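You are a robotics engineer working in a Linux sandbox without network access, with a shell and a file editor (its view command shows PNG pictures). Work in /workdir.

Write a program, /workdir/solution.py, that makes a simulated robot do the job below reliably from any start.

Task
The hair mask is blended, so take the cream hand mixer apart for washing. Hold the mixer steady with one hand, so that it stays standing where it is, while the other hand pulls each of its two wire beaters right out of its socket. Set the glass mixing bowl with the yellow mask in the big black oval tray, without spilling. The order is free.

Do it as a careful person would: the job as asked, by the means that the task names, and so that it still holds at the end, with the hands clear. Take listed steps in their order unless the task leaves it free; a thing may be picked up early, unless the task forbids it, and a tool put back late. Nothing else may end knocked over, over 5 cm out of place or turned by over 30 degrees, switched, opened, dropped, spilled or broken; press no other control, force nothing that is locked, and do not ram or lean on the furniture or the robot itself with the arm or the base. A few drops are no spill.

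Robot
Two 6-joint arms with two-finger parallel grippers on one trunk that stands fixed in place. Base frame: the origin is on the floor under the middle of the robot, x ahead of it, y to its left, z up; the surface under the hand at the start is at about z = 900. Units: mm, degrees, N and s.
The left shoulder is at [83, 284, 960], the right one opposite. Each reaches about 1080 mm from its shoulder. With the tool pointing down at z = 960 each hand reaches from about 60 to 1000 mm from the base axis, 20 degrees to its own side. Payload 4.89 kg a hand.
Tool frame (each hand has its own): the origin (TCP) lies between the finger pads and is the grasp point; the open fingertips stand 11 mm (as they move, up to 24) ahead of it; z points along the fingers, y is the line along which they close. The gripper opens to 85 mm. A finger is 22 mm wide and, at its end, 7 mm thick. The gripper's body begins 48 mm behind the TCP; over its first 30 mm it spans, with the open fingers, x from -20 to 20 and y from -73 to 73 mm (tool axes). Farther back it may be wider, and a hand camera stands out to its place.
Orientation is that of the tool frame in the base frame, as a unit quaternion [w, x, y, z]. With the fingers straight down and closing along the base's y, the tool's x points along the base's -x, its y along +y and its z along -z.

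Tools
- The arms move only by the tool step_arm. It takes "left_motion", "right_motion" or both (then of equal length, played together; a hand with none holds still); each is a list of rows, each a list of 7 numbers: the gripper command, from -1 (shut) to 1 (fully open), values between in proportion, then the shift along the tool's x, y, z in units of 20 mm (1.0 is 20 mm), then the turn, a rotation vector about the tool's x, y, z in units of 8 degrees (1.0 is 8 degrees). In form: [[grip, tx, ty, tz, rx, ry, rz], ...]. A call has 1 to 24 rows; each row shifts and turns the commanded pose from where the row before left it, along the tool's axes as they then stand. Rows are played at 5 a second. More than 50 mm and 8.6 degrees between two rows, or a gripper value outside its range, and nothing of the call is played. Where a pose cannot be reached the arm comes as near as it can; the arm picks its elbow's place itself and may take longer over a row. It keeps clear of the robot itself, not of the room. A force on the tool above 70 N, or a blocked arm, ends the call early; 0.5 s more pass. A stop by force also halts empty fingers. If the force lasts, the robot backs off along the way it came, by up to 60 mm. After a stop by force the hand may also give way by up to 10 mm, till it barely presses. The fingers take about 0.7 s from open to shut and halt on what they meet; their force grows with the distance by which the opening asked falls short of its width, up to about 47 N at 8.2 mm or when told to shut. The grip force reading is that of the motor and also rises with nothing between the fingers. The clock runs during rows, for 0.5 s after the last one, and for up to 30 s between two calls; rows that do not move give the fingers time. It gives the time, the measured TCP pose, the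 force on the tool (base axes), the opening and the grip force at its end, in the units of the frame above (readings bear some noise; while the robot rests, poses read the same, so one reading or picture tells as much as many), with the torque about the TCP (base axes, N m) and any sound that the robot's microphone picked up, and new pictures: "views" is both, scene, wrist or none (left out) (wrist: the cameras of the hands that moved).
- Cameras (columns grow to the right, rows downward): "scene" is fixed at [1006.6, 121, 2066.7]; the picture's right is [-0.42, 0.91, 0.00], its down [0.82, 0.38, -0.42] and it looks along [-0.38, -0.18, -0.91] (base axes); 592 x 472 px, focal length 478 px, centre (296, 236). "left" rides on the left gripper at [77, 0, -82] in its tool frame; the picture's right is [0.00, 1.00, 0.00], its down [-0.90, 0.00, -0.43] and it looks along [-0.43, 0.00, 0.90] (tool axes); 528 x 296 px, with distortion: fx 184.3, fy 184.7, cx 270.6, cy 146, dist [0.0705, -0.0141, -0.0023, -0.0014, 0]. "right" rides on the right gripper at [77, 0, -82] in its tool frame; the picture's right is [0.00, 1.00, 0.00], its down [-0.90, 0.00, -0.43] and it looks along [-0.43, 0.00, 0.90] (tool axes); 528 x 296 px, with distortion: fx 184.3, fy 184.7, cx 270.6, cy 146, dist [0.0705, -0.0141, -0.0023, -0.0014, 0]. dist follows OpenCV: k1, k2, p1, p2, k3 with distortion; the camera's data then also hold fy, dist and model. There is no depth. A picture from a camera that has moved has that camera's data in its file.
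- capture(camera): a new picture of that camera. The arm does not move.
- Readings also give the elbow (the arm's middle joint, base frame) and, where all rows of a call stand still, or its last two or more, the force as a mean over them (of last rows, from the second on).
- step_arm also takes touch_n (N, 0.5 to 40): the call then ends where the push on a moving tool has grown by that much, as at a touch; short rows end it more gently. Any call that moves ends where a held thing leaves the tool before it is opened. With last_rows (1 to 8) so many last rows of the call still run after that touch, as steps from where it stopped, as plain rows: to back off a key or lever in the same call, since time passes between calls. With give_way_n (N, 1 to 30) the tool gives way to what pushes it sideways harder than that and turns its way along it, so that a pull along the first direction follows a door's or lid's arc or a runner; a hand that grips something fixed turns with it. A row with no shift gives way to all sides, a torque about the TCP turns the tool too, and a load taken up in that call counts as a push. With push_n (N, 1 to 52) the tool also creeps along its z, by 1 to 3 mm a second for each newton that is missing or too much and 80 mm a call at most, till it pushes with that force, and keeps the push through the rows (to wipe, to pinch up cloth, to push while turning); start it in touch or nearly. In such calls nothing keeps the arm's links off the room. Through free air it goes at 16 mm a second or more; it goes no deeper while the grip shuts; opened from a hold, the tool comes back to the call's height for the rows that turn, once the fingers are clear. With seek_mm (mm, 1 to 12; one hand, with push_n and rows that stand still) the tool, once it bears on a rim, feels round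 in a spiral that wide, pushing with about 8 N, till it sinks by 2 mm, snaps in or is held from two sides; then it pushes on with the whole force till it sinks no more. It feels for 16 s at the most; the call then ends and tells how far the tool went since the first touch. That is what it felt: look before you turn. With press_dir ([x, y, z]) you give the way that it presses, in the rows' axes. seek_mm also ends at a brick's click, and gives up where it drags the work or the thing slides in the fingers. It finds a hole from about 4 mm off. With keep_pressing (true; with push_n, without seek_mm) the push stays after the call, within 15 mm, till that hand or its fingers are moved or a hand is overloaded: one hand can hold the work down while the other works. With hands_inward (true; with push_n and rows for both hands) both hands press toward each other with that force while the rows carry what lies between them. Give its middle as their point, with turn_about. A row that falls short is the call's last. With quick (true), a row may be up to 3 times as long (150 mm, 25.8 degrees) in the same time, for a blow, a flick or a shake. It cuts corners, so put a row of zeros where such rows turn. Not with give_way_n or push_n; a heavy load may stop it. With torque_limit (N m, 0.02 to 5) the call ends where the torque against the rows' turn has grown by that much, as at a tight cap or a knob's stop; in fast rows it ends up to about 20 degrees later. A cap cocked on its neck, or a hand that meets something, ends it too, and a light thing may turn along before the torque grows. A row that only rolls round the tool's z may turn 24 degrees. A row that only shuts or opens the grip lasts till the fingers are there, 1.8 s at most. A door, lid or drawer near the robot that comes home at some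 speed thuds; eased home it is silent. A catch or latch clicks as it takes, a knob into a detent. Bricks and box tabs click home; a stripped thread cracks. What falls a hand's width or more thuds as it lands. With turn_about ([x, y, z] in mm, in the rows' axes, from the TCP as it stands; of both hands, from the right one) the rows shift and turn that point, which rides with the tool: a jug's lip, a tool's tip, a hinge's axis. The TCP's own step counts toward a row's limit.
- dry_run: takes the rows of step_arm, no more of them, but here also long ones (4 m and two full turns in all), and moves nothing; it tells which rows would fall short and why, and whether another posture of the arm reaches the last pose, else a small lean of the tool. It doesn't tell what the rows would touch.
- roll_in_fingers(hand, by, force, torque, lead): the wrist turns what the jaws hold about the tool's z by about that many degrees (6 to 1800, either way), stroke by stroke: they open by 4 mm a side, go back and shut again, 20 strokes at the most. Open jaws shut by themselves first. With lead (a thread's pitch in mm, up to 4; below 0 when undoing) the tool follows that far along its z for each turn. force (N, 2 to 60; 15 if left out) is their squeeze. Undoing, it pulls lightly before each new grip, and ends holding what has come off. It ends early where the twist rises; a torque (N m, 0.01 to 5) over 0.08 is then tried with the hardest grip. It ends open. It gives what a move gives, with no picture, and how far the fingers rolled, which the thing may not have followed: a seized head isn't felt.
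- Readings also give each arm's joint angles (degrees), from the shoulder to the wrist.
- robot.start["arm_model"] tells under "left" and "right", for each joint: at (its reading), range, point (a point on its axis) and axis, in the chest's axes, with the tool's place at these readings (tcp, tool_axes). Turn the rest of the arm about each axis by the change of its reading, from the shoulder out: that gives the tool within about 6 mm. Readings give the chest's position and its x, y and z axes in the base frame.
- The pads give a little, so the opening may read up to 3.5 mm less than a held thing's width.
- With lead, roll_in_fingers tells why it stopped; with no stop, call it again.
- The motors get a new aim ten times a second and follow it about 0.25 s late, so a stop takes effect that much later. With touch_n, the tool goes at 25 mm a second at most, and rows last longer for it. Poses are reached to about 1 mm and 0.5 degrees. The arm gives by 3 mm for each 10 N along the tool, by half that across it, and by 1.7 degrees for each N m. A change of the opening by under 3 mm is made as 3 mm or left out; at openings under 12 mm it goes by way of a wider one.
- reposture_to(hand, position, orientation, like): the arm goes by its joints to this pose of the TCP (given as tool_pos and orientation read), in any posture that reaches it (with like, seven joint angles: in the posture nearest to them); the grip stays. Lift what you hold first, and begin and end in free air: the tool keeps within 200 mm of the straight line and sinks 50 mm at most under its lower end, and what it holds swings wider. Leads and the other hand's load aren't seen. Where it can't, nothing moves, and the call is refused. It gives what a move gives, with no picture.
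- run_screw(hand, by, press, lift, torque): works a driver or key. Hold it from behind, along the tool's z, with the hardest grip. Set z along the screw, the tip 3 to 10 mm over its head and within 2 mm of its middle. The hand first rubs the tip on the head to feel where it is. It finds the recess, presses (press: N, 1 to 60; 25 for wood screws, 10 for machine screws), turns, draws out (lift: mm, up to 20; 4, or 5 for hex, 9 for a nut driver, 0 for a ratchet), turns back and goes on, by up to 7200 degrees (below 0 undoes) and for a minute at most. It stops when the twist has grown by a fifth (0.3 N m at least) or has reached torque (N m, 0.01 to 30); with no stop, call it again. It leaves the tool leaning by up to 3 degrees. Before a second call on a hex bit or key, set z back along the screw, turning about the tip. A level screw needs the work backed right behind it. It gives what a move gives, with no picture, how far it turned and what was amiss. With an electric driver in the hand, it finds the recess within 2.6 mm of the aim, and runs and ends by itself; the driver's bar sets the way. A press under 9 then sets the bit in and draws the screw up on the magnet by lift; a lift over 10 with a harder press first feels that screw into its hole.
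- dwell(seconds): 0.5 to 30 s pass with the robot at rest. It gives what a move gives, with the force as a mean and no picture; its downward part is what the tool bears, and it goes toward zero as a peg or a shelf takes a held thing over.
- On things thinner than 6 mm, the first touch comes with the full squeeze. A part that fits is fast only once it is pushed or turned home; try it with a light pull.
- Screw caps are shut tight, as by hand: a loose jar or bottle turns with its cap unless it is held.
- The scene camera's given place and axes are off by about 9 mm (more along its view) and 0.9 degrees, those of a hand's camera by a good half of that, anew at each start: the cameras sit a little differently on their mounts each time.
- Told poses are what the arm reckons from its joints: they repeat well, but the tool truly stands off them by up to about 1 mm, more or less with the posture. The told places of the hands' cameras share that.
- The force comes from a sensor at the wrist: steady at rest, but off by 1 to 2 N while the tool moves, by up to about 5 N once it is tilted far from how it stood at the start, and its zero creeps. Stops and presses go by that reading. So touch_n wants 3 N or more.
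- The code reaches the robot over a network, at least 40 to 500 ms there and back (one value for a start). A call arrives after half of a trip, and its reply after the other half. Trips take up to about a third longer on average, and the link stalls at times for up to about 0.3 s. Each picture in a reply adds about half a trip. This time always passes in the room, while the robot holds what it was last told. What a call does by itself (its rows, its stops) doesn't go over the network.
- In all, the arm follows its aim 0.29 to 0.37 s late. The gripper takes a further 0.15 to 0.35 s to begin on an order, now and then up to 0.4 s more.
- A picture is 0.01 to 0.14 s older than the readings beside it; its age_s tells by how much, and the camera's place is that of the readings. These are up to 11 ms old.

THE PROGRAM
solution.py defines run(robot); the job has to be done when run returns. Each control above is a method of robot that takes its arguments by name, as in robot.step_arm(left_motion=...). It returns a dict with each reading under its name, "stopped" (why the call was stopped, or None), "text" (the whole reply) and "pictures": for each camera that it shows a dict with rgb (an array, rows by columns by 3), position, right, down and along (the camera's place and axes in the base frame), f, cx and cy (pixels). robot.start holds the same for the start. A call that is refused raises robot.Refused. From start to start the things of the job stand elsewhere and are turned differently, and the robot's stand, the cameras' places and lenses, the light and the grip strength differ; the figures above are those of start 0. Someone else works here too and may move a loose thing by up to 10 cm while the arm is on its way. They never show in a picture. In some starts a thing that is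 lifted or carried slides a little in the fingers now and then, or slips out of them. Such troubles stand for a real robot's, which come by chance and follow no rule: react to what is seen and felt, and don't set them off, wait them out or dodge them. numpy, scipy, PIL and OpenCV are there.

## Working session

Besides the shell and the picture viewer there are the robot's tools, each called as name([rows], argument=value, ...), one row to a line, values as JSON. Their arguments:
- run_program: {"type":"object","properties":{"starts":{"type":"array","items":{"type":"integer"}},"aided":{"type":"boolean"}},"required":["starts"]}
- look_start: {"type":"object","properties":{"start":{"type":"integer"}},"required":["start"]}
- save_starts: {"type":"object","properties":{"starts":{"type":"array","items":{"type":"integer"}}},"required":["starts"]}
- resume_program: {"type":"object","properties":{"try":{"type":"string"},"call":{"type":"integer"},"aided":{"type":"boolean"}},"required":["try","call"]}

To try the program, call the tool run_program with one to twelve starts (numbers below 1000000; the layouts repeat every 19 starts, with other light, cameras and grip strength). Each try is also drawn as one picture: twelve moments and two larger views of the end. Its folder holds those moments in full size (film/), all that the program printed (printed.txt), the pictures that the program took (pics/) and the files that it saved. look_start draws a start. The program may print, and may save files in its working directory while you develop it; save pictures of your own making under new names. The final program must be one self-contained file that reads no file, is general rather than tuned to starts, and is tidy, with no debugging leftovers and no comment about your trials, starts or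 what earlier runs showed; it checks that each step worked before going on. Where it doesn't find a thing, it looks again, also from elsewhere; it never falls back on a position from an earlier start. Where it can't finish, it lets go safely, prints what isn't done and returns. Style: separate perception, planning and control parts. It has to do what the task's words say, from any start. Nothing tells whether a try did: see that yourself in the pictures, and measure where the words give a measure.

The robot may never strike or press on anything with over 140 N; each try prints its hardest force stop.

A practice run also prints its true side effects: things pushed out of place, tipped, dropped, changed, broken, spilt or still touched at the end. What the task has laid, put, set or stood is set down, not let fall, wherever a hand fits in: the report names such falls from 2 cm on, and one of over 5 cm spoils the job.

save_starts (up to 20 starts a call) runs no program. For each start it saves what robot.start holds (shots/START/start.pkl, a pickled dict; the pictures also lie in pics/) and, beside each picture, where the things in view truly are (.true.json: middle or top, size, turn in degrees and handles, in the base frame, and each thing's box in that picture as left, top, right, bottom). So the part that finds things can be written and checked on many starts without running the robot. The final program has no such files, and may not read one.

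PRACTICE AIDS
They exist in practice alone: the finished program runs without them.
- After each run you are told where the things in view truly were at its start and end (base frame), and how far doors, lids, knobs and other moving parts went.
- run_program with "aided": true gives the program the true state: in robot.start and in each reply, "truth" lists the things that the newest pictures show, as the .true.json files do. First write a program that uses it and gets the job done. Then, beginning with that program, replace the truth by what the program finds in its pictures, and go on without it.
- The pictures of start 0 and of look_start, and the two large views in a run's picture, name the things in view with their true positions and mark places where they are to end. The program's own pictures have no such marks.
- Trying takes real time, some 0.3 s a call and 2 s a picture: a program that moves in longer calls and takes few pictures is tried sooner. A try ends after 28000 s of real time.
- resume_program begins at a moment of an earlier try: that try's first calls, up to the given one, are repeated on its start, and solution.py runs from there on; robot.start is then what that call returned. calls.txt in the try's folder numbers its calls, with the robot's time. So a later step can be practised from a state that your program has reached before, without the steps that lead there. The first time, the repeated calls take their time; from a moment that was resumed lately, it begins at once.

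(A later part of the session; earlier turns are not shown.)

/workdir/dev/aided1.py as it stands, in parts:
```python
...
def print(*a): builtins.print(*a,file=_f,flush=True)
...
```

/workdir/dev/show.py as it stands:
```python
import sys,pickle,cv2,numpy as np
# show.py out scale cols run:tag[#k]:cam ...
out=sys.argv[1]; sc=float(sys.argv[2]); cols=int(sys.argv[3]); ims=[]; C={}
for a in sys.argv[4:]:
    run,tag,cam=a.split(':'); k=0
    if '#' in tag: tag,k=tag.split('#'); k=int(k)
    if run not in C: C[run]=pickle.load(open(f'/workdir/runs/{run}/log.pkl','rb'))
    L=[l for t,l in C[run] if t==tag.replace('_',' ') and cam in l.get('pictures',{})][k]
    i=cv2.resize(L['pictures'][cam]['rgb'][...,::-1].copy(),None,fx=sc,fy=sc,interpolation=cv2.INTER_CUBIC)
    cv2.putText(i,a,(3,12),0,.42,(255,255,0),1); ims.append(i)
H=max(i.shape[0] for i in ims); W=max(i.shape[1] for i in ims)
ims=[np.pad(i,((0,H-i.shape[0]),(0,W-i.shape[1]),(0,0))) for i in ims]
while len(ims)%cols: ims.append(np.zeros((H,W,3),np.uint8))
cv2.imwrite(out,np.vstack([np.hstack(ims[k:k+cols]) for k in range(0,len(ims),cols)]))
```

run_program(starts=[9,10,11,12,13,14,15,16,17,18], aided=true)

```text
start 9: the program ran to its end; ended at 114 s after 46 calls; force stops 0; side effects: none; picture: runs/005_start9/film.png
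truly, at the start (base frame, mm): hand mixer middle [554.0, 167.0, 988.0], turned -88.0 degrees; left mixer spindle middle [524.0, 217.0, 1051.0], turned to -0.0 degrees (shut 0.0, open 360.0); right mixer spindle middle [567.0, 217.0, 1051.0], turned to 0.0 degrees (shut 0.0, open 360.0); glass mixing bowl middle [554.0, 356.0, 937.0], turned 163.0 degrees; black tray top [758.0, -324.0, 904.0], turned -28.0 degrees; green lid of the storage pot middle [555.0, 535.0, 962.0], turned -84.0 degrees; left beater middle [524.0, 292.0, 1051.0], turned 90.0 degrees; right beater middle [567.0, 292.0, 1051.0], turned 90.0 degrees; white storage pot middle [555.0, 535.0, 933.0], turned -84.0 degrees; mixer eject button middle [545.0, 103.0, 1044.0], slid to -0.0 (shut 0.0, open 7.0); spoon middle [585.0, 705.0, 909.0], turned -82.0 degrees; brown lid of the conditioner jar middle [790.0, 423.0, 987.0], turned 120.0 degrees; mixer speed slider middle [542.0, 101.0, 1001.0], slid to -0.0 (shut 0.0, open 24.0); jar of deep conditioner middle [790.0, 423.0, 945.0], turned 120.0 degrees; silicone spatula middle [518.0, 810.0, 906.0], turned -87.0 degrees; measuring jug middle [765.0, 725.0, 972.0], turned -125.0 degrees
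truly, at the end (base frame, mm): hand mixer middle [555.0, 167.0, 988.0], turned -89.0 degrees; glass mixing bowl middle [759.0, -322.0, 941.0], turned 164.0 degrees; black tray top [758.0, -324.0, 904.0], turned -28.0 degrees; black oval tray middle [758.0, -324.0, 920.0], turned -28.0 degrees; green lid of the storage pot middle [555.0, 535.0, 962.0], turned -84.0 degrees; right beater middle [398.0, 566.0, 912.0], turned -164.0 degrees; left beater middle [329.0, 566.0, 912.0], turned -17.0 degrees; white storage pot middle [555.0, 535.0, 933.0], turned -84.0 degrees; comb middle [310.0, -310.0, 902.0], turned -95.0 degrees; spoon middle [585.0, 705.0, 909.0], turned -82.0 degrees; silicone spatula middle [518.0, 810.0, 906.0], turned -87.0 degrees; lid of the small black canister middle [1008.0, -146.0, 1076.0], turned -98.0 degrees; small black canister middle [1008.0, -146.0, 980.0], turned -98.0 degrees
truly, parts that move: left mixer spindle turns from 0 (shut) to 360 (open) degrees: -0 at the start, -0 to -0 on the way, 0 at the end; right mixer spindle turns from 0 (shut) to 360 (open) degrees: 0 at the start, 0 to 0 on the way, -0 at the end; mixer eject button slides from 0 (shut) to 7 (open) mm: -0 at the start, -0 to -0 on the way, -0 at the end; mixer speed slider slides from 0 (shut) to 24 (open) mm: -0 at the start, -0 to -0 on the way, -0 at the end

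start 10: the program ran to its end; ended at 98 s after 46 calls; force stops 0; side effects: none; picture: runs/005_start10/film.png
truly, at the start (base frame, mm): hand mixer middle [554.0, 167.0, 988.0], turned -88.0 degrees; left mixer spindle middle [524.0, 217.0, 1051.0], turned to -0.0 degrees (shut 0.0, open 360.0); glass mixing bowl middle [591.0, 347.0, 937.0], turned -95.0 degrees; black tray top [758.0, -324.0, 904.0], turned -28.0 degrees; left beater middle [524.0, 292.0, 1051.0], turned 90.0 degrees; right beater middle [567.0, 292.0, 1051.0], turned 90.0 degrees; mixer eject button middle [545.0, 103.0, 1044.0], slid to -0.0 (shut 0.0, open 7.0); mixer speed slider middle [542.0, 101.0, 1001.0], slid to -0.0 (shut 0.0, open 24.0); green lid of the storage pot middle [555.0, 535.0, 962.0], turned -84.0 degrees; white storage pot middle [555.0, 535.0, 933.0], turned -84.0 degrees; brown lid of the conditioner jar middle [790.0, 423.0, 987.0], turned 120.0 degrees; comb middle [310.0, -310.0, 902.0], turned -95.0 degrees; jar of deep conditioner middle [790.0, 423.0, 945.0], turned 120.0 degrees
truly, at the end (base frame, mm): hand mixer middle [555.0, 167.0, 988.0], turned -90.0 degrees; glass mixing bowl middle [759.0, -322.0, 941.0], turned -94.0 degrees; black tray top [758.0, -324.0, 904.0], turned -28.0 degrees; black oval tray middle [758.0, -324.0, 920.0], turned -28.0 degrees; green lid of the storage pot middle [555.0, 535.0, 962.0], turned -84.0 degrees; right beater middle [394.0, 566.0, 912.0], turned -161.0 degrees; left beater middle [328.0, 566.0, 912.0], turned -16.0 degrees; white storage pot middle [555.0, 535.0, 933.0], turned -84.0 degrees; comb middle [310.0, -310.0, 902.0], turned -95.0 degrees; spoon middle [585.0, 705.0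, 909.0], turned -82.0 degrees; silicone spatula middle [518.0, 810.0, 906.0], turned -87.0 degrees; lid of the small black canister middle [1008.0, -146.0, 1076.0], turned -98.0 degrees; small black canister middle [1008.0, -146.0, 980.0], turned -98.0 degrees
truly, parts that move: left mixer spindle turns from 0 (shut) to 360 (open) degrees: -0 at the start, -0 to -0 on the way, -0 at the end; mixer eject button slides from 0 (shut) to 7 (open) mm: -0 at the start, -0 to -0 on the way, -0 at the end; mixer speed slider slides from 0 (shut) to 24 (open) mm: -0 at the start, -0 to -0 on the way, -0 at the end; right mixer spindle turns from 0 (shut) to 360 (open) degrees: 0 at the start, 0 to 0 on the way, 0 at the end

start 11: the program ran to its end; ended at 86 s after 46 calls; force stops 0; side effects: none; picture: runs/005_start11/film.png
truly, at the start (base frame, mm): hand mixer middle [554.0, 117.0, 988.0], turned -88.0 degrees; left mixer spindle middle [524.0, 167.0, 1051.0], turned to -0.0 degrees (shut 0.0, open 360.0); glass mixing bowl middle [488.0, 330.0, 937.0], turned 87.0 degrees; black tray top [758.0, -374.0, 904.0], turned -28.0 degrees; left beater middle [524.0, 242.0, 1051.0], turned 90.0 degrees; right beater middle [567.0, 242.0, 1051.0], turned 90.0 degrees; mixer eject button middle [545.0, 53.0, 1044.0], slid to -0.0 (shut 0.0, open 7.0); mixer speed slider middle [542.0, 51.0, 1001.0], slid to -0.0 (shut 0.0, open 24.0); green lid of the storage pot middle [555.0, 485.0, 962.0], turned -84.0 degrees; white storage pot middle [555.0, 485.0, 933.0], turned -84.0 degrees; brown lid of the conditioner jar middle [790.0, 373.0, 987.0], turned 120.0 degrees; jar of deep conditioner middle [790.0, 373.0, 945.0], turned 120.0 degrees
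truly, at the end (base frame, mm): hand mixer middle [554.0, 118.0, 988.0], turned -89.0 degrees; glass mixing bowl middle [758.0, -371.0, 941.0], turned 89.0 degrees; black tray top [758.0, -374.0, 904.0], turned -28.0 degrees; black oval tray middle [758.0, -374.0, 920.0], turned -28.0 degrees; right beater middle [393.0, 515.0, 912.0], turned -161.0 degrees; green lid of the storage pot middle [555.0, 485.0, 962.0], turned -84.0 degrees; left beater middle [327.0, 515.0, 912.0], turned -15.0 degrees; white storage pot middle [555.0, 485.0, 933.0], turned -84.0 degrees; comb middle [310.0, -360.0, 902.0], turned -95.0 degrees; silicone spatula middle [518.0, 760.0, 906.0], turned -87.0 degrees; spoon middle [585.0, 655.0, 909.0], turned -82.0 degrees; lid of the small black canister middle [1008.0, -196.0, 1076.0], turned -98.0 degrees; small black canister middle [1008.0, -196.0, 980.0], turned -98.0 degrees
truly, parts that move: left mixer spindle turns from 0 (shut) to 360 (open) degrees: -0 at the start, -0 to -0 on the way, -0 at the end; mixer eject button slides from 0 (shut) to 7 (open) mm: -0 at the start, -0 to -0 on the way, -0 at the end; mixer speed slider slides from 0 (shut) to 24 (open) mm: -0 at the start, -0 to -0 on the way, -0 at the end; right mixer spindle turns from 0 (shut) to 360 (open) degrees: 0 at the start, 0 to 0.3 on the way, 0.3 at the end

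start 12: the program ran to its end; ended at 106 s after 46 calls; force stops 0; side effects: none; picture: runs/005_start12/film.png
truly, at the start (base frame, mm): hand mixer middle [554.0, 117.0, 988.0], turned -88.0 degrees; left mixer spindle middle [524.0, 167.0, 1051.0], turned to -0.0 degrees (shut 0.0, open 360.0); glass mixing bowl middle [553.0, 293.0, 937.0], turned 2.0 degrees; black tray top [758.0, -374.0, 904.0], turned -28.0 degrees; left beater middle [524.0, 242.0, 1051.0], turned 90.0 degrees; right beater middle [567.0, 242.0, 1051.0], turned 90.0 degrees; mixer eject button middle [545.0, 53.0, 1044.0], slid to -0.0 (shut 0.0, open 7.0); mixer speed slider middle [542.0, 51.0, 1001.0], slid to -0.0 (shut 0.0, open 24.0); green lid of the storage pot middle [555.0, 485.0, 962.0], turned -84.0 degrees; white storage pot middle [555.0, 485.0, 933.0], turned -84.0 degrees; brown lid of the conditioner jar middle [790.0, 373.0, 987.0], turned 120.0 degrees
truly, at the end (base frame, mm): hand mixer middle [555.0, 117.0, 988.0], turned -90.0 degrees; glass mixing bowl middle [760.0, -374.0, 941.0], turned 1.0 degrees; black tray top [758.0, -374.0, 904.0], turned -28.0 degrees; black oval tray middle [758.0, -374.0, 920.0], turned -28.0 degrees; right beater middle [396.0, 515.0, 912.0], turned -162.0 degrees; green lid of the storage pot middle [555.0, 485.0, 962.0], turned -84.0 degrees; left beater middle [330.0, 515.0, 912.0], turned -16.0 degrees; white storage pot middle [555.0, 485.0, 933.0], turned -84.0 degrees; comb middle [310.0, -360.0, 902.0], turned -95.0 degrees; silicone spatula middle [518.0, 760.0, 906.0], turned -87.0 degrees; spoon middle [585.0, 655.0, 909.0], turned -82.0 degrees; lid of the small black canister middle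 [1008.0, -196.0, 1076.0], turned -98.0 degrees; small black canister middle [1008.0, -196.0, 980.0], turned -98.0 degrees
truly, parts that move: left mixer spindle turns from 0 (shut) to 360 (open) degrees: -0 at the start, -0 to 0.1 on the way, 0.1 at the end; mixer eject button slides from 0 (shut) to 7 (open) mm: -0 at the start, -0 to -0 on the way, -0 at the end; mixer speed slider slides from 0 (shut) to 24 (open) mm: -0 at the start, -0 to -0 on the way, -0 at the end; right mixer spindle turns from 0 (shut) to 360 (open) degrees: 0 at the start, -0.1 to 0 on the way, -0.1 at the end

start 13: the program ran to its end; ended at 101 s after 46 calls; force stops 0; side effects: none; picture: runs/005_start13/film.png
truly, at the start (base frame, mm): hand mixer middle [604.0, 167.0, 988.0], turned -88.0 degrees; glass mixing bowl middle [629.0, 358.0, 937.0], turned -87.0 degrees; black tray top [808.0, -324.0, 904.0], turned -28.0 degrees; left beater middle [574.0, 292.0, 1051.0], turned 90.0 degrees; right beater middle [617.0, 292.0, 1051.0], turned 90.0 degrees; mixer eject button middle [595.0, 103.0, 1044.0], slid to -0.0 (shut 0.0, open 7.0); mixer speed slider middle [592.0, 101.0, 1001.0], slid to -0.0 (shut 0.0, open 24.0); green lid of the storage pot middle [605.0, 535.0, 962.0], turned -84.0 degrees; white storage pot middle [605.0, 535.0, 933.0], turned -84.0 degrees; comb middle [360.0, -310.0, 902.0], turned -95.0 degrees
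truly, at the end (base frame, mm): hand mixer middle [604.0, 168.0, 988.0], turned -90.0 degrees; glass mixing bowl middle [810.0, -325.0, 941.0], turned -88.0 degrees; black tray top [808.0, -324.0, 904.0], turned -28.0 degrees; black oval tray middle [808.0, -324.0, 920.0], turned -28.0 degrees; left beater middle [379.0, 564.0, 912.0], turned -17.0 degrees; right beater middle [442.0, 564.0, 912.0], turned -161.0 degrees; green lid of the storage pot middle [605.0, 535.0, 962.0], turned -84.0 degrees; comb middle [360.0, -310.0, 902.0], turned -95.0 degrees; white storage pot middle [605.0, 535.0, 933.0], turned -84.0 degrees; silicone spatula middle [568.0, 810.0, 906.0], turned -87.0 degrees; spoon middle [635.0, 705.0, 909.0], turned -82.0 degrees; lid of the small black canister middle [1058.0, -146.0, 1076.0], turned -98.0 degrees; small black canister middle [1058.0, -146.0, 980.0], turned -98.0 degrees
truly, parts that move: mixer eject button slides from 0 (shut) to 7 (open) mm: -0 at the start, -0 to -0 on the way, -0 at the end; mixer speed slider slides from 0 (shut) to 24 (open) mm: -0 at the start, -0 to -0 on the way, -0 at the end; left mixer spindle turns from 0 (shut) to 360 (open) degrees: -0 at the start, -0 to -0 on the way, -0 at the end; right mixer spindle turns from 0 (shut) to 360 (open) degrees: 0 at the start, 0 to 0 on the way, 0 at the end

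start 14: the program ran to its end; ended at 101 s after 46 calls; force stops 0; side effects: none; picture: runs/005_start14/film.png
truly, at the start (base frame, mm): hand mixer middle [604.0, 167.0, 988.0], turned -88.0 degrees; glass mixing bowl middle [671.0, 370.0, 937.0], turned 102.0 degrees; black tray top [808.0, -324.0, 904.0], turned -28.0 degrees; left beater middle [574.0, 292.0, 1051.0], turned 90.0 degrees; mixer eject button middle [595.0, 103.0, 1044.0], slid to -0.0 (shut 0.0, open 7.0); right beater middle [617.0, 292.0, 1051.0], turned 90.0 degrees; mixer speed slider middle [592.0, 101.0, 1001.0], slid to -0.0 (shut 0.0, open 24.0)
truly, at the end (base frame, mm): hand mixer middle [604.0, 168.0, 988.0], turned -89.0 degrees; glass mixing bowl middle [809.0, -322.0, 941.0], turned 104.0 degrees; black tray top [808.0, -324.0, 904.0], turned -28.0 degrees; black oval tray middle [808.0, -324.0, 920.0], turned -28.0 degrees; left beater middle [377.0, 566.0, 912.0], turned -15.0 degrees; right beater middle [447.0, 566.0, 912.0], turned -163.0 degrees; green lid of the storage pot middle [605.0, 535.0, 962.0], turned -84.0 degrees; comb middle [360.0, -310.0, 902.0], turned -95.0 degrees; white storage pot middle [605.0, 535.0, 933.0], turned -84.0 degrees; silicone spatula middle [568.0, 810.0, 906.0], turned -87.0 degrees; spoon middle [635.0, 705.0, 909.0], turned -82.0 degrees; lid of the small black canister middle [1058.0, -145.0, 1076.0], turned -98.0 degrees; small black canister middle [1058.0, -145.0, 980.0], turned -98.0 degrees
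truly, parts that move: mixer eject button slides from 0 (shut) to 7 (open) mm: -0 at the start, -0 to -0 on the way, -0 at the end; mixer speed slider slides from 0 (shut) to 24 (open) mm: -0 at the start, -0 to -0 on the way, -0 at the end; left mixer spindle turns from 0 (shut) to 360 (open) degrees: -0 at the start, -0 to -0 on the way, 0 at the end; right mixer spindle turns from 0 (shut) to 360 (open) degrees: 0 at the start, 0 to 0 on the way, -0 at the end

start 15: the program ran to its end; ended at 94 s after 46 calls; force stops 0; side effects: none; picture: runs/005_start15/film.png
truly, at the start (base frame, mm): hand mixer middle [554.0, 167.0, 988.0], turned -88.0 degrees; glass mixing bowl middle [560.0, 362.0, 937.0], turned -62.0 degrees; black tray top [758.0, -324.0, 904.0], turned -28.0 degrees; left beater middle [524.0, 292.0, 1051.0], turned 90.0 degrees; mixer eject button middle [545.0, 103.0, 1044.0], slid to -0.0 (shut 0.0, open 7.0); right beater middle [567.0, 292.0, 1051.0], turned 90.0 degrees; mixer speed slider middle [542.0, 101.0, 1001.0], slid to -0.0 (shut 0.0, open 24.0); green lid of the storage pot middle [555.0, 535.0, 962.0], turned -84.0 degrees
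truly, at the end (base frame, mm): hand mixer middle [554.0, 168.0, 988.0], turned -89.0 degrees; glass mixing bowl middle [759.0, -324.0, 941.0], turned -62.0 degrees; black tray top [758.0, -324.0, 904.0], turned -28.0 degrees; black oval tray middle [758.0, -324.0, 920.0], turned -28.0 degrees; green lid of the storage pot middle [555.0, 535.0, 962.0], turned -84.0 degrees; right beater middle [394.0, 566.0, 912.0], turned -161.0 degrees; left beater middle [329.0, 565.0, 912.0], turned -17.0 degrees; white storage pot middle [555.0, 535.0, 933.0], turned -84.0 degrees; comb middle [310.0, -310.0, 902.0], turned -95.0 degrees; spoon middle [585.0, 705.0, 909.0], turned -82.0 degrees; silicone spatula middle [518.0, 810.0, 906.0], turned -87.0 degrees; lid of the small black canister middle [1008.0, -145.0, 1076.0], turned -98.0 degrees; small black canister middle [1008.0, -145.0, 980.0], turned -98.0 degrees
truly, parts that move: mixer eject button slides from 0 (shut) to 7 (open) mm: -0 at the start, -0 to -0 on the way, -0 at the end; mixer speed slider slides from 0 (shut) to 24 (open) mm: -0 at the start, -0 to -0 on the way, -0 at the end; left mixer spindle turns from 0 (shut) to 360 (open) degrees: -0 at the start, -0 to -0 on the way, 0 at the end; right mixer spindle turns from 0 (shut) to 360 (open) degrees: 0 at the start, 0 to 0 on the way, -0 at the end

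start 16: the program ran to its end; ended at 94 s after 46 calls; force stops 0; side effects: none; picture: runs/005_start16/film.png
truly, at the start (base frame, mm): hand mixer middle [604.0, 167.0, 988.0], turned -88.0 degrees; glass mixing bowl middle [612.0, 353.0, 937.0], turned 155.0 degrees; black tray top [808.0, -324.0, 904.0], turned -28.0 degrees; left beater middle [574.0, 292.0, 1051.0], turned 90.0 degrees; right beater middle [617.0, 292.0, 1051.0], turned 90.0 degrees; mixer eject button middle [595.0, 103.0, 1044.0], slid to -0.0 (shut 0.0, open 7.0); mixer speed slider middle [592.0, 101.0, 1001.0], slid to -0.0 (shut 0.0, open 24.0); green lid of the storage pot middle [605.0, 535.0, 962.0], turned -84.0 degrees; comb middle [360.0, -310.0, 902.0], turned -95.0 degrees; white storage pot middle [605.0, 535.0, 933.0], turned -84.0 degrees
truly, at the end (base frame, mm): hand mixer middle [604.0, 168.0, 988.0], turned -90.0 degrees; glass mixing bowl middle [816.0, -322.0, 941.0], turned 155.0 degrees; black tray top [809.0, -325.0, 904.0], turned -28.0 degrees; black oval tray middle [809.0, -325.0, 920.0], turned -28.0 degrees; left beater middle [375.0, 564.0, 912.0], turned -17.0 degrees; right beater middle [444.0, 566.0, 912.0], turned -161.0 degrees; green lid of the storage pot middle [605.0, 535.0, 962.0], turned -84.0 degrees; white storage pot middle [605.0, 535.0, 933.0], turned -84.0 degrees; comb middle [360.0, -310.0, 902.0], turned -95.0 degrees; silicone spatula middle [568.0, 810.0, 906.0], turned -87.0 degrees; spoon middle [635.0, 705.0, 909.0], turned -82.0 degrees; lid of the small black canister middle [1058.0, -146.0, 1076.0], turned -98.0 degrees
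truly, parts that move: mixer eject button slides from 0 (shut) to 7 (open) mm: -0 at the start, -0 to -0 on the way, -0 at the end; mixer speed slider slides from 0 (shut) to 24 (open) mm: -0 at the start, -0 to -0 on the way, -0 at the end; left mixer spindle turns from 0 (shut) to 360 (open) degrees: -0 at the start, -0 to -0 on the way, -0 at the end; right mixer spindle turns from 0 (shut) to 360 (open) degrees: 0 at the start, 0 to 0 on the way, 0 at the end

start 17: the program ran to its end; ended at 109 s after 46 calls; force stops 0; side effects: none; picture: runs/005_start17/film.png
truly, at the start (base frame, mm): hand mixer middle [554.0, 167.0, 988.0], turned -88.0 degrees; left mixer spindle middle [524.0, 217.0, 1051.0], turned to -0.0 degrees (shut 0.0, open 360.0); glass mixing bowl middle [566.0, 361.0, 937.0], turned -18.0 degrees; black tray top [758.0, -324.0, 904.0], turned -28.0 degrees; left beater middle [524.0, 292.0, 1051.0], turned 90.0 degrees; right beater middle [567.0, 292.0, 1051.0], turned 90.0 degrees; mixer eject button middle [545.0, 103.0, 1044.0], slid to -0.0 (shut 0.0, open 7.0); mixer speed slider middle [542.0, 101.0, 1001.0], slid to -0.0 (shut 0.0, open 24.0); green lid of the storage pot middle [555.0, 535.0, 962.0], turned -84.0 degrees; white storage pot middle [555.0, 535.0, 933.0], turned -84.0 degrees; brown lid of the conditioner jar middle [790.0, 423.0, 987.0], turned 120.0 degrees; comb middle [310.0, -310.0, 902.0], turned -95.0 degrees
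truly, at the end (base frame, mm): hand mixer middle [555.0, 167.0, 988.0], turned -90.0 degrees; glass mixing bowl middle [760.0, -322.0, 941.0], turned -17.0 degrees; black tray top [758.0, -324.0, 904.0], turned -28.0 degrees; black oval tray middle [758.0, -324.0, 920.0], turned -28.0 degrees; green lid of the storage pot middle [555.0, 535.0, 962.0], turned -84.0 degrees; right beater middle [392.0, 565.0, 912.0], turned -161.0 degrees; left beater middle [329.0, 564.0, 912.0], turned -18.0 degrees; white storage pot middle [555.0, 535.0, 933.0], turned -84.0 degrees; comb middle [310.0, -310.0, 902.0], turned -95.0 degrees; spoon middle [585.0, 705.0, 909.0], turned -82.0 degrees; silicone spatula middle [518.0, 810.0, 906.0], turned -87.0 degrees; lid of the small black canister middle [1008.0, -146.0, 1076.0], turned -98.0 degrees; small black canister middle [1008.0, -146.0, 980.0], turned -98.0 degrees
truly, parts that move: left mixer spindle turns from 0 (shut) to 360 (open) degrees: -0 at the start, -0.1 to -0 on the way, -0.1 at the end; mixer eject button slides from 0 (shut) to 7 (open) mm: -0 at the start, -0 to -0 on the way, -0 at the end; mixer speed slider slides from 0 (shut) to 24 (open) mm: -0 at the start, -0 to -0 on the way, -0 at the end; right mixer spindle turns from 0 (shut) to 360 (open) degrees: 0 at the start, 0 to 0.1 on the way, 0.1 at the end

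start 18: the program ran to its end; ended at 94 s after 46 calls; force stops 0; side effects: none; picture: runs/005_start18/film.png
truly, at the start (base frame, mm): hand mixer middle [554.0, 167.0, 988.0], turned -88.0 degrees; glass mixing bowl middle [512.0, 363.0, 937.0], turned -83.0 degrees; black tray top [758.0, -324.0, 904.0], turned -28.0 degrees; left beater middle [524.0, 292.0, 1051.0], turned 90.0 degrees; right beater middle [567.0, 292.0, 1051.0], turned 90.0 degrees; mixer eject button middle [545.0, 103.0, 1044.0], slid to -0.0 (shut 0.0, open 7.0); green lid of the storage pot middle [555.0, 535.0, 962.0], turned -84.0 degrees; white storage pot middle [555.0, 535.0, 933.0], turned -84.0 degrees; comb middle [310.0, -310.0, 902.0], turned -95.0 degrees; brown lid of the conditioner jar middle [790.0, 423.0, 987.0], turned 120.0 degrees
truly, at the end (base frame, mm): hand mixer middle [554.0, 168.0, 988.0], turned -90.0 degrees; glass mixing bowl middle [760.0, -323.0, 941.0], turned -85.0 degrees; black tray top [758.0, -324.0, 904.0], turned -28.0 degrees; black oval tray middle [758.0, -324.0, 920.0], turned -28.0 degrees; green lid of the storage pot middle [555.0, 535.0, 962.0], turned -84.0 degrees; right beater middle [394.0, 565.0, 912.0], turned -161.0 degrees; left beater middle [329.0, 565.0, 912.0], turned -18.0 degrees; white storage pot middle [555.0, 535.0, 933.0], turned -84.0 degrees; comb middle [310.0, -310.0, 902.0], turned -95.0 degrees; spoon middle [585.0, 705.0, 909.0], turned -82.0 degrees; silicone spatula middle [518.0, 810.0, 906.0], turned -87.0 degrees; lid of the small black canister middle [1008.0, -145.0, 1076.0], turned -98.0 degrees; small black canister middle [1008.0, -145.0, 980.0], turned -98.0 degrees
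truly, parts that move: mixer eject button slides from 0 (shut) to 7 (open) mm: -0 at the start, -0 to -0 on the way, -0 at the end; mixer speed slider slides from 0 (shut) to 24 (open) mm: -0 at the start, -0 to -0 on the way, -0 at the end; left mixer spindle turns from 0 (shut) to 360 (open) degrees: -0 at the start, -0 to -0 on the way, -0 at the end; right mixer spindle turns from 0 (shut) to 360 (open) degrees: 0 at the start, 0 to 0.1 on the way, 0.1 at the end
```

```bash
cd /workdir; cat > dev/slip.py <<'EOF'
import pickle,glob,numpy as np,sys
from scipy.spatial.transform import Rotation as Rot
np.set_printoptions(precision=1,suppress=True,linewidth=200)
def qmat(q): return Rot.from_quat([q[1],q[2],q[3],q[0]]).as_matrix()
for d in sorted(glob.glob('runs/00[45]_*'),key=lambda s:int(s.split('start')[1])):
    L=pickle.load(open(d+'/log.pkl','rb')); o=[]; b0=None; ob=[]
    for tag,l in L:
        T={t['name']:t for t in l.get('truth',[])}
        if 'glass mixing bowl' in T:
            c=np.array(T['glass mixing bowl']['centre'])
            if b0 is None: b0=c
            if tag in('lift','carry') and l['right_width']<10: o.append((c-l['right_tool_pos'])[2].round(0)); o.append(T['glass mixing bowl']['tilt'])
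            elif tag not in('away','open') and np.linalg.norm(c-b0)>3: print('moved',tag,c,b0)
        if tag in('out','lower'):
            k='left beater' if len(ob)<2 else 'right beater'
            if k in T: ob.append(((np.array(T[k]['centre'])-l['left_tool_pos'])@qmat(l['left_orientation'])).round(0)[[0,2]].tolist()+[T[k]['tilt']])
            else: ob.append(None)
    print(d[-7:],[int(x) for x in o[::2]],max(o[1::2]),str(ob).replace('.0',''))
EOF
python3 dev/slip.py
```

```text
moved touch [ 810. -324.  943.] [577. 377. 937.]
_start1 [-31, -32, -32, -32, -35, -35] 2 [[3, 13, 89], [3, 12, 83], [4, 12, 89], [3, 12, 83]]
moved touch [ 758. -322.  942.] [572. 334. 937.]
_start2 [-31, -32, -32, -32, -32, -32] 2 [[4, 14, 90], [4, 14, 84], [-4, 14, 88], [-5, 13, 83]]
moved touch [ 812. -321.  943.] [662. 339. 937.]
_start3 [-30, -39, -40, -39, -42, -42] 2 [[3, 13, 89], [3, 13, 83], [4, 13, 89], [4, 13, 83]]
moved touch [ 758. -322.  943.] [546. 357. 937.]
_start4 [-32, -32, -33, -32, -33, -32] 2 [[3, 12, 89], [4, 13, 83], [4, 14, 89], [4, 13, 84]]
moved touch [ 810. -377.  943.] [654. 310. 937.]
_start5 [-32, -30, -31, -32, -31, -31] 1 [[4, 13, 89], [3, 13, 83], [2, 13, 89], [3, 13, 84]]
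moved touch [ 759. -326.  942.] [622. 348. 937.]
_start6 [-32, -32, -32, -31, -32, -32] 2 [[4, 13, 89], [4, 13, 83], [4, 13, 89], [4, 13, 83]]
moved grip [624. 348. 938.] [623. 351. 937.]
moved touch [ 759. -326.  943.] [623. 351. 937.]
_start7 [-30, -30, -32, -32, -32, -31] 2 [[3, 13, 89], [3, 13, 84], [4, 13, 89], [3, 13, 84]]
moved grip [628. 345. 938.] [629. 342. 937.]
moved touch [ 758. -321.  942.] [629. 342. 937.]
_start8 [-31, -32, -32, -32, -32, -32] 2 [[4, 13, 89], [4, 13, 84], [2, 13, 89], [3, 13, 84]]
moved touch [ 758. -323.  942.] [554. 356. 937.]
_start9 [-32, -31, -32, -32, -33, -32] 2 [[3, 13, 88], [4, 12, 83], [3, 14, 90], [4, 13, 84]]
moved touch [ 758. -322.  942.] [591. 347. 937.]
start10 [-31, -31, -31, -32, -32, -32] 2 [[4, 13, 89], [3, 13, 83], [4, 13, 89], [4, 13, 84]]
moved touch [ 757. -371.  942.] [488. 330. 937.]
start11 [-32, -32, -32, -33, -32, -32] 1 [[3, 13, 89], [3, 12, 84], [4, 13, 89], [3, 13, 84]]
moved touch [ 759. -374.  942.] [553. 293. 937.]
start12 [-31, -31, -31, -31, -32, -32] 2 [[3, 12, 89], [4, 13, 84], [3, 13, 89], [3, 12, 83]]
moved grip [630. 355. 938.] [629. 358. 937.]
moved touch [ 809. -327.  943.] [629. 358. 937.]
start13 [-31, -32, -31, -31, -32, -32] 2 [[3, 12, 89], [3, 13, 83], [4, 12, 92], [4, 11, 87]]
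moved touch [ 808. -323.  942.] [671. 370. 937.]
start14 [-32, -32, -32, -33, -32, -32] 2 [[4, 13, 89], [4, 13, 84], [4, 14, 90], [4, 11, 88]]
moved touch [ 758. -324.  943.] [560. 362. 937.]
start15 [-31, -31, -31, -31, -31, -32] 2 [[3, 13, 89], [4, 13, 84], [3, 13, 90], [3, 13, 84]]
moved touch [ 815. -323.  943.] [612. 353. 937.]
start16 [-30, -51, -51, -54, -52, -48] 3 [[2, 12, 89], [2, 11, 86], [4, 13, 90], [4, 13, 84]]
moved touch [ 759. -322.  942.] [566. 361. 937.]
start17 [-30, -31, -32, -32, -31, -31] 2 [[3, 13, 90], [3, 14, 84], [3, 13, 89], [3, 13, 84]]
moved touch [ 760. -325.  943.] [512. 363. 937.]
start18 [-30, -30, -31, -30, -32, -32] 2 [[3, 13, 89], [4, 13, 83], [4, 11, 92], [4, 10, 89]]
```

```bash
cd /workdir; grep -A22 "^at bowl" runs/005_start16/dbg.txt | cut -c1-150 | grep -v " lid "; R=005_start16; python3 dev/show.py tmp/a.png 1.1 3 $R:at_bowl:right $R:lift:right $R:carry:right $R:carry#1:right $R:carry#2:right $R:carry#3:right
```

```text
at bowl right t 71.4 p [536.1, 324.6, 970.6] F [1.2, -0.9, 0.3] M [0.13, 0.13, 0.1] w 36.3 gf 0.2 stop None
grip right t 73.8 p [536.3, 325.2, 969.9] F [0.8, -1.3, -2.0] M [0.08, 0.41, 0.09] w 4.5 gf 44.9 stop None
lift right t 75.3 p [535.9, 325.0, 992.3] F [0.6, -0.9, -5.0] M [0.03, 0.37, 0.06] w 4.5 gf 44.2 stop None
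      MOVED lift glass mixing bowl [614.0, 352.0, 938.0] -> [613.0, 353.0, 962.0] 2
carry right t 77.6 p [364.0, 325.6, 989.4] F [0.3, -1.2, -0.1] M [0.12, 0.23, 0.05] w 4.5 gf 44.4 stop stopped in row 7 (right hand): the held thing l
      MOVED carry glass mixing bowl [613.0, 353.0, 962.0] -> [447.0, 352.0, 938.0] 1
carry right t 81.7 p [365.5, -57.2, 989.4] F [0.7, -0.2, -0.5] M [0.03, 0.24, 0.1] w 4.5 gf 44.1 stop None
      MOVED carry glass mixing bowl [447.0, 352.0, 938.0] -> [448.0, -28.0, 938.0] 1
carry right t 83.0 p [364.3, -58.4, 1029.1] F [0.9, -0.2, -4.8] M [-0.07, 0.43, 0.03] w 4.8 gf 44.7 stop None
      MOVED carry glass mixing bowl [448.0, -28.0, 938.0] -> [445.0, -30.0, 975.0] 3
carry right t 87.7 p [730.4, -351.4, 1030.5] F [0.5, -0.6, -5.0] M [-0.02, 0.37, 0.05] w 4.5 gf 44.3 stop None
      MOVED carry glass mixing bowl [445.0, -30.0, 975.0] -> [813.0, -323.0, 978.0] 2
carry right t 88.8 p [731.5, -351.7, 990.5] F [-0.3, -2.1, 1.9] M [0.21, 0.01, 0.12] w 4.5 gf 44.2 stop None
      MOVED carry glass mixing bowl [813.0, -323.0, 978.0] -> [816.0, -323.0, 942.0] 1
touch right t 90.0 p [731.1, -351.7, 990.1] F [0.8, -1.4, -1.5] M [0.13, 0.15, 0.09] w 4.5 gf 44.3 stop stopped in row 3 (right hand): the force on th
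open right t 92.2 p [732.2, -351.5, 989.2] F [0.4, -1.5, 0.4] M [0.21, 0.05, 0.1] w 36.0 gf 0.0 stop None
away right t 93.5 p [689.1, -367.4, 1100.2] F [1.0, -1.1, -0.8] M [0.17, 0.07, 0.07] w 36.0 gf 0.1 stop None
```

View /workdir/tmp/a.png

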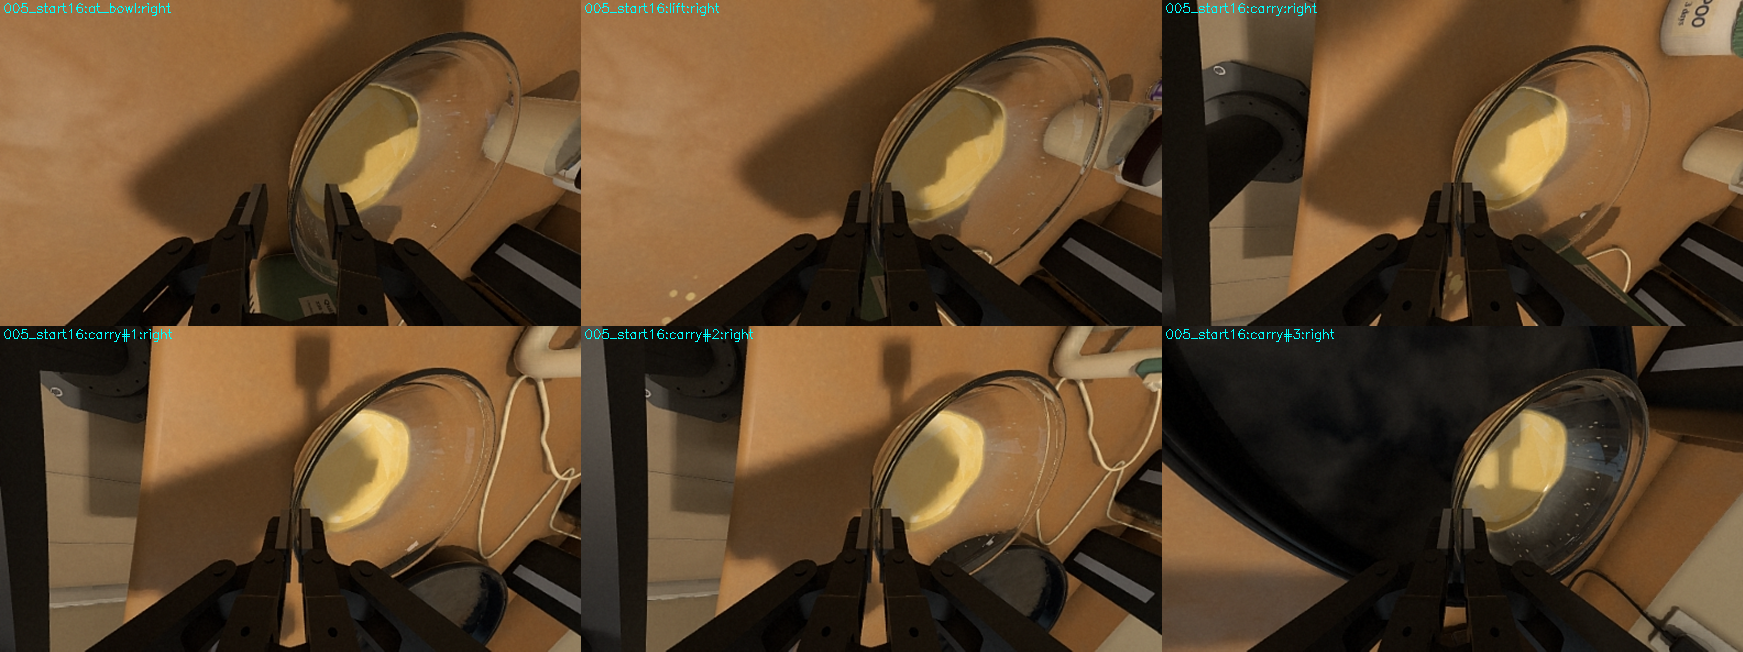

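```bash
cd /workdir; grep -h "held thing" runs/005_start16/dbg.txt | sed 's/.*stop stop/stop/'; cd dev; cat > data.py <<'EOF'
import pickle,glob,numpy as np
RUNS=sorted(glob.glob('/workdir/runs/00[45]_*'),key=lambda s:int(s.split('start')[1]))
def load(d):
    L=pickle.load(open(d+'/log.pkl','rb')); D={}
    for t,l in L: D.setdefault(t,[]).append(l)
    return D
def truth(l): return {t['name']:t for t in l.get('truth',[])}
def get(D,tag,cam,k=0): return [l for l in D[tag] if cam in l.get('pictures',{})][k]
EOF
python3 -c "
from cam0 import *; from data import *
A=[];Q=[]
ims=[]
for d in RUNS[:8]:
    D=load(d)
    for h,tags in (('left',['start','survey','survey2','over shaft']),('right',['start','right aside','over handle'])):
        for t in tags:
            r=get(D,t,h); pic=r['pictures'][h]; p=np.array(r[h+'_tool_pos']); R=qmat(r[h+'_orientation'])
            A.append(R.T@(pic['position']-p)); Q.append((R.T@np.column_stack([pic['right'],pic['down'],pic['along']])).ravel())
        if len(ims)<6 : ims.append(np.max([get(D,t,h)['pictures'][h]['rgb'] for t in tags],0)[150:])
print(np.mean(A,0),np.std(A,0)); np.set_printoptions(precision=4); print(np.mean(Q,0),np.std(Q,0))
i=np.vstack([np.hstack(ims[k:k+2]) for k in (0,2,4)]); i=(255*(i/255.)**.6).astype(np.uint8)
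cv2.imwrite('../tmp/a.png',cv2.resize(i,None,fx=1.8,fy=1.8,interpolation=cv2.INTER_CUBIC)[...,::-1])
"
```

```text
stopped in row 7 (right hand): the held thing left the tool; the commanded pose is now the measured one
[ 77.09   0.09 -82.04] [0.71 0.69 0.65]
[ 0.0001 -0.9026 -0.4305  1.      0.0001 -0.      0.     -0.4305  0.9026] [0.001  0.0005 0.0011 0.     0.001  0.0012 0.0013 0.0011 0.0005]
```

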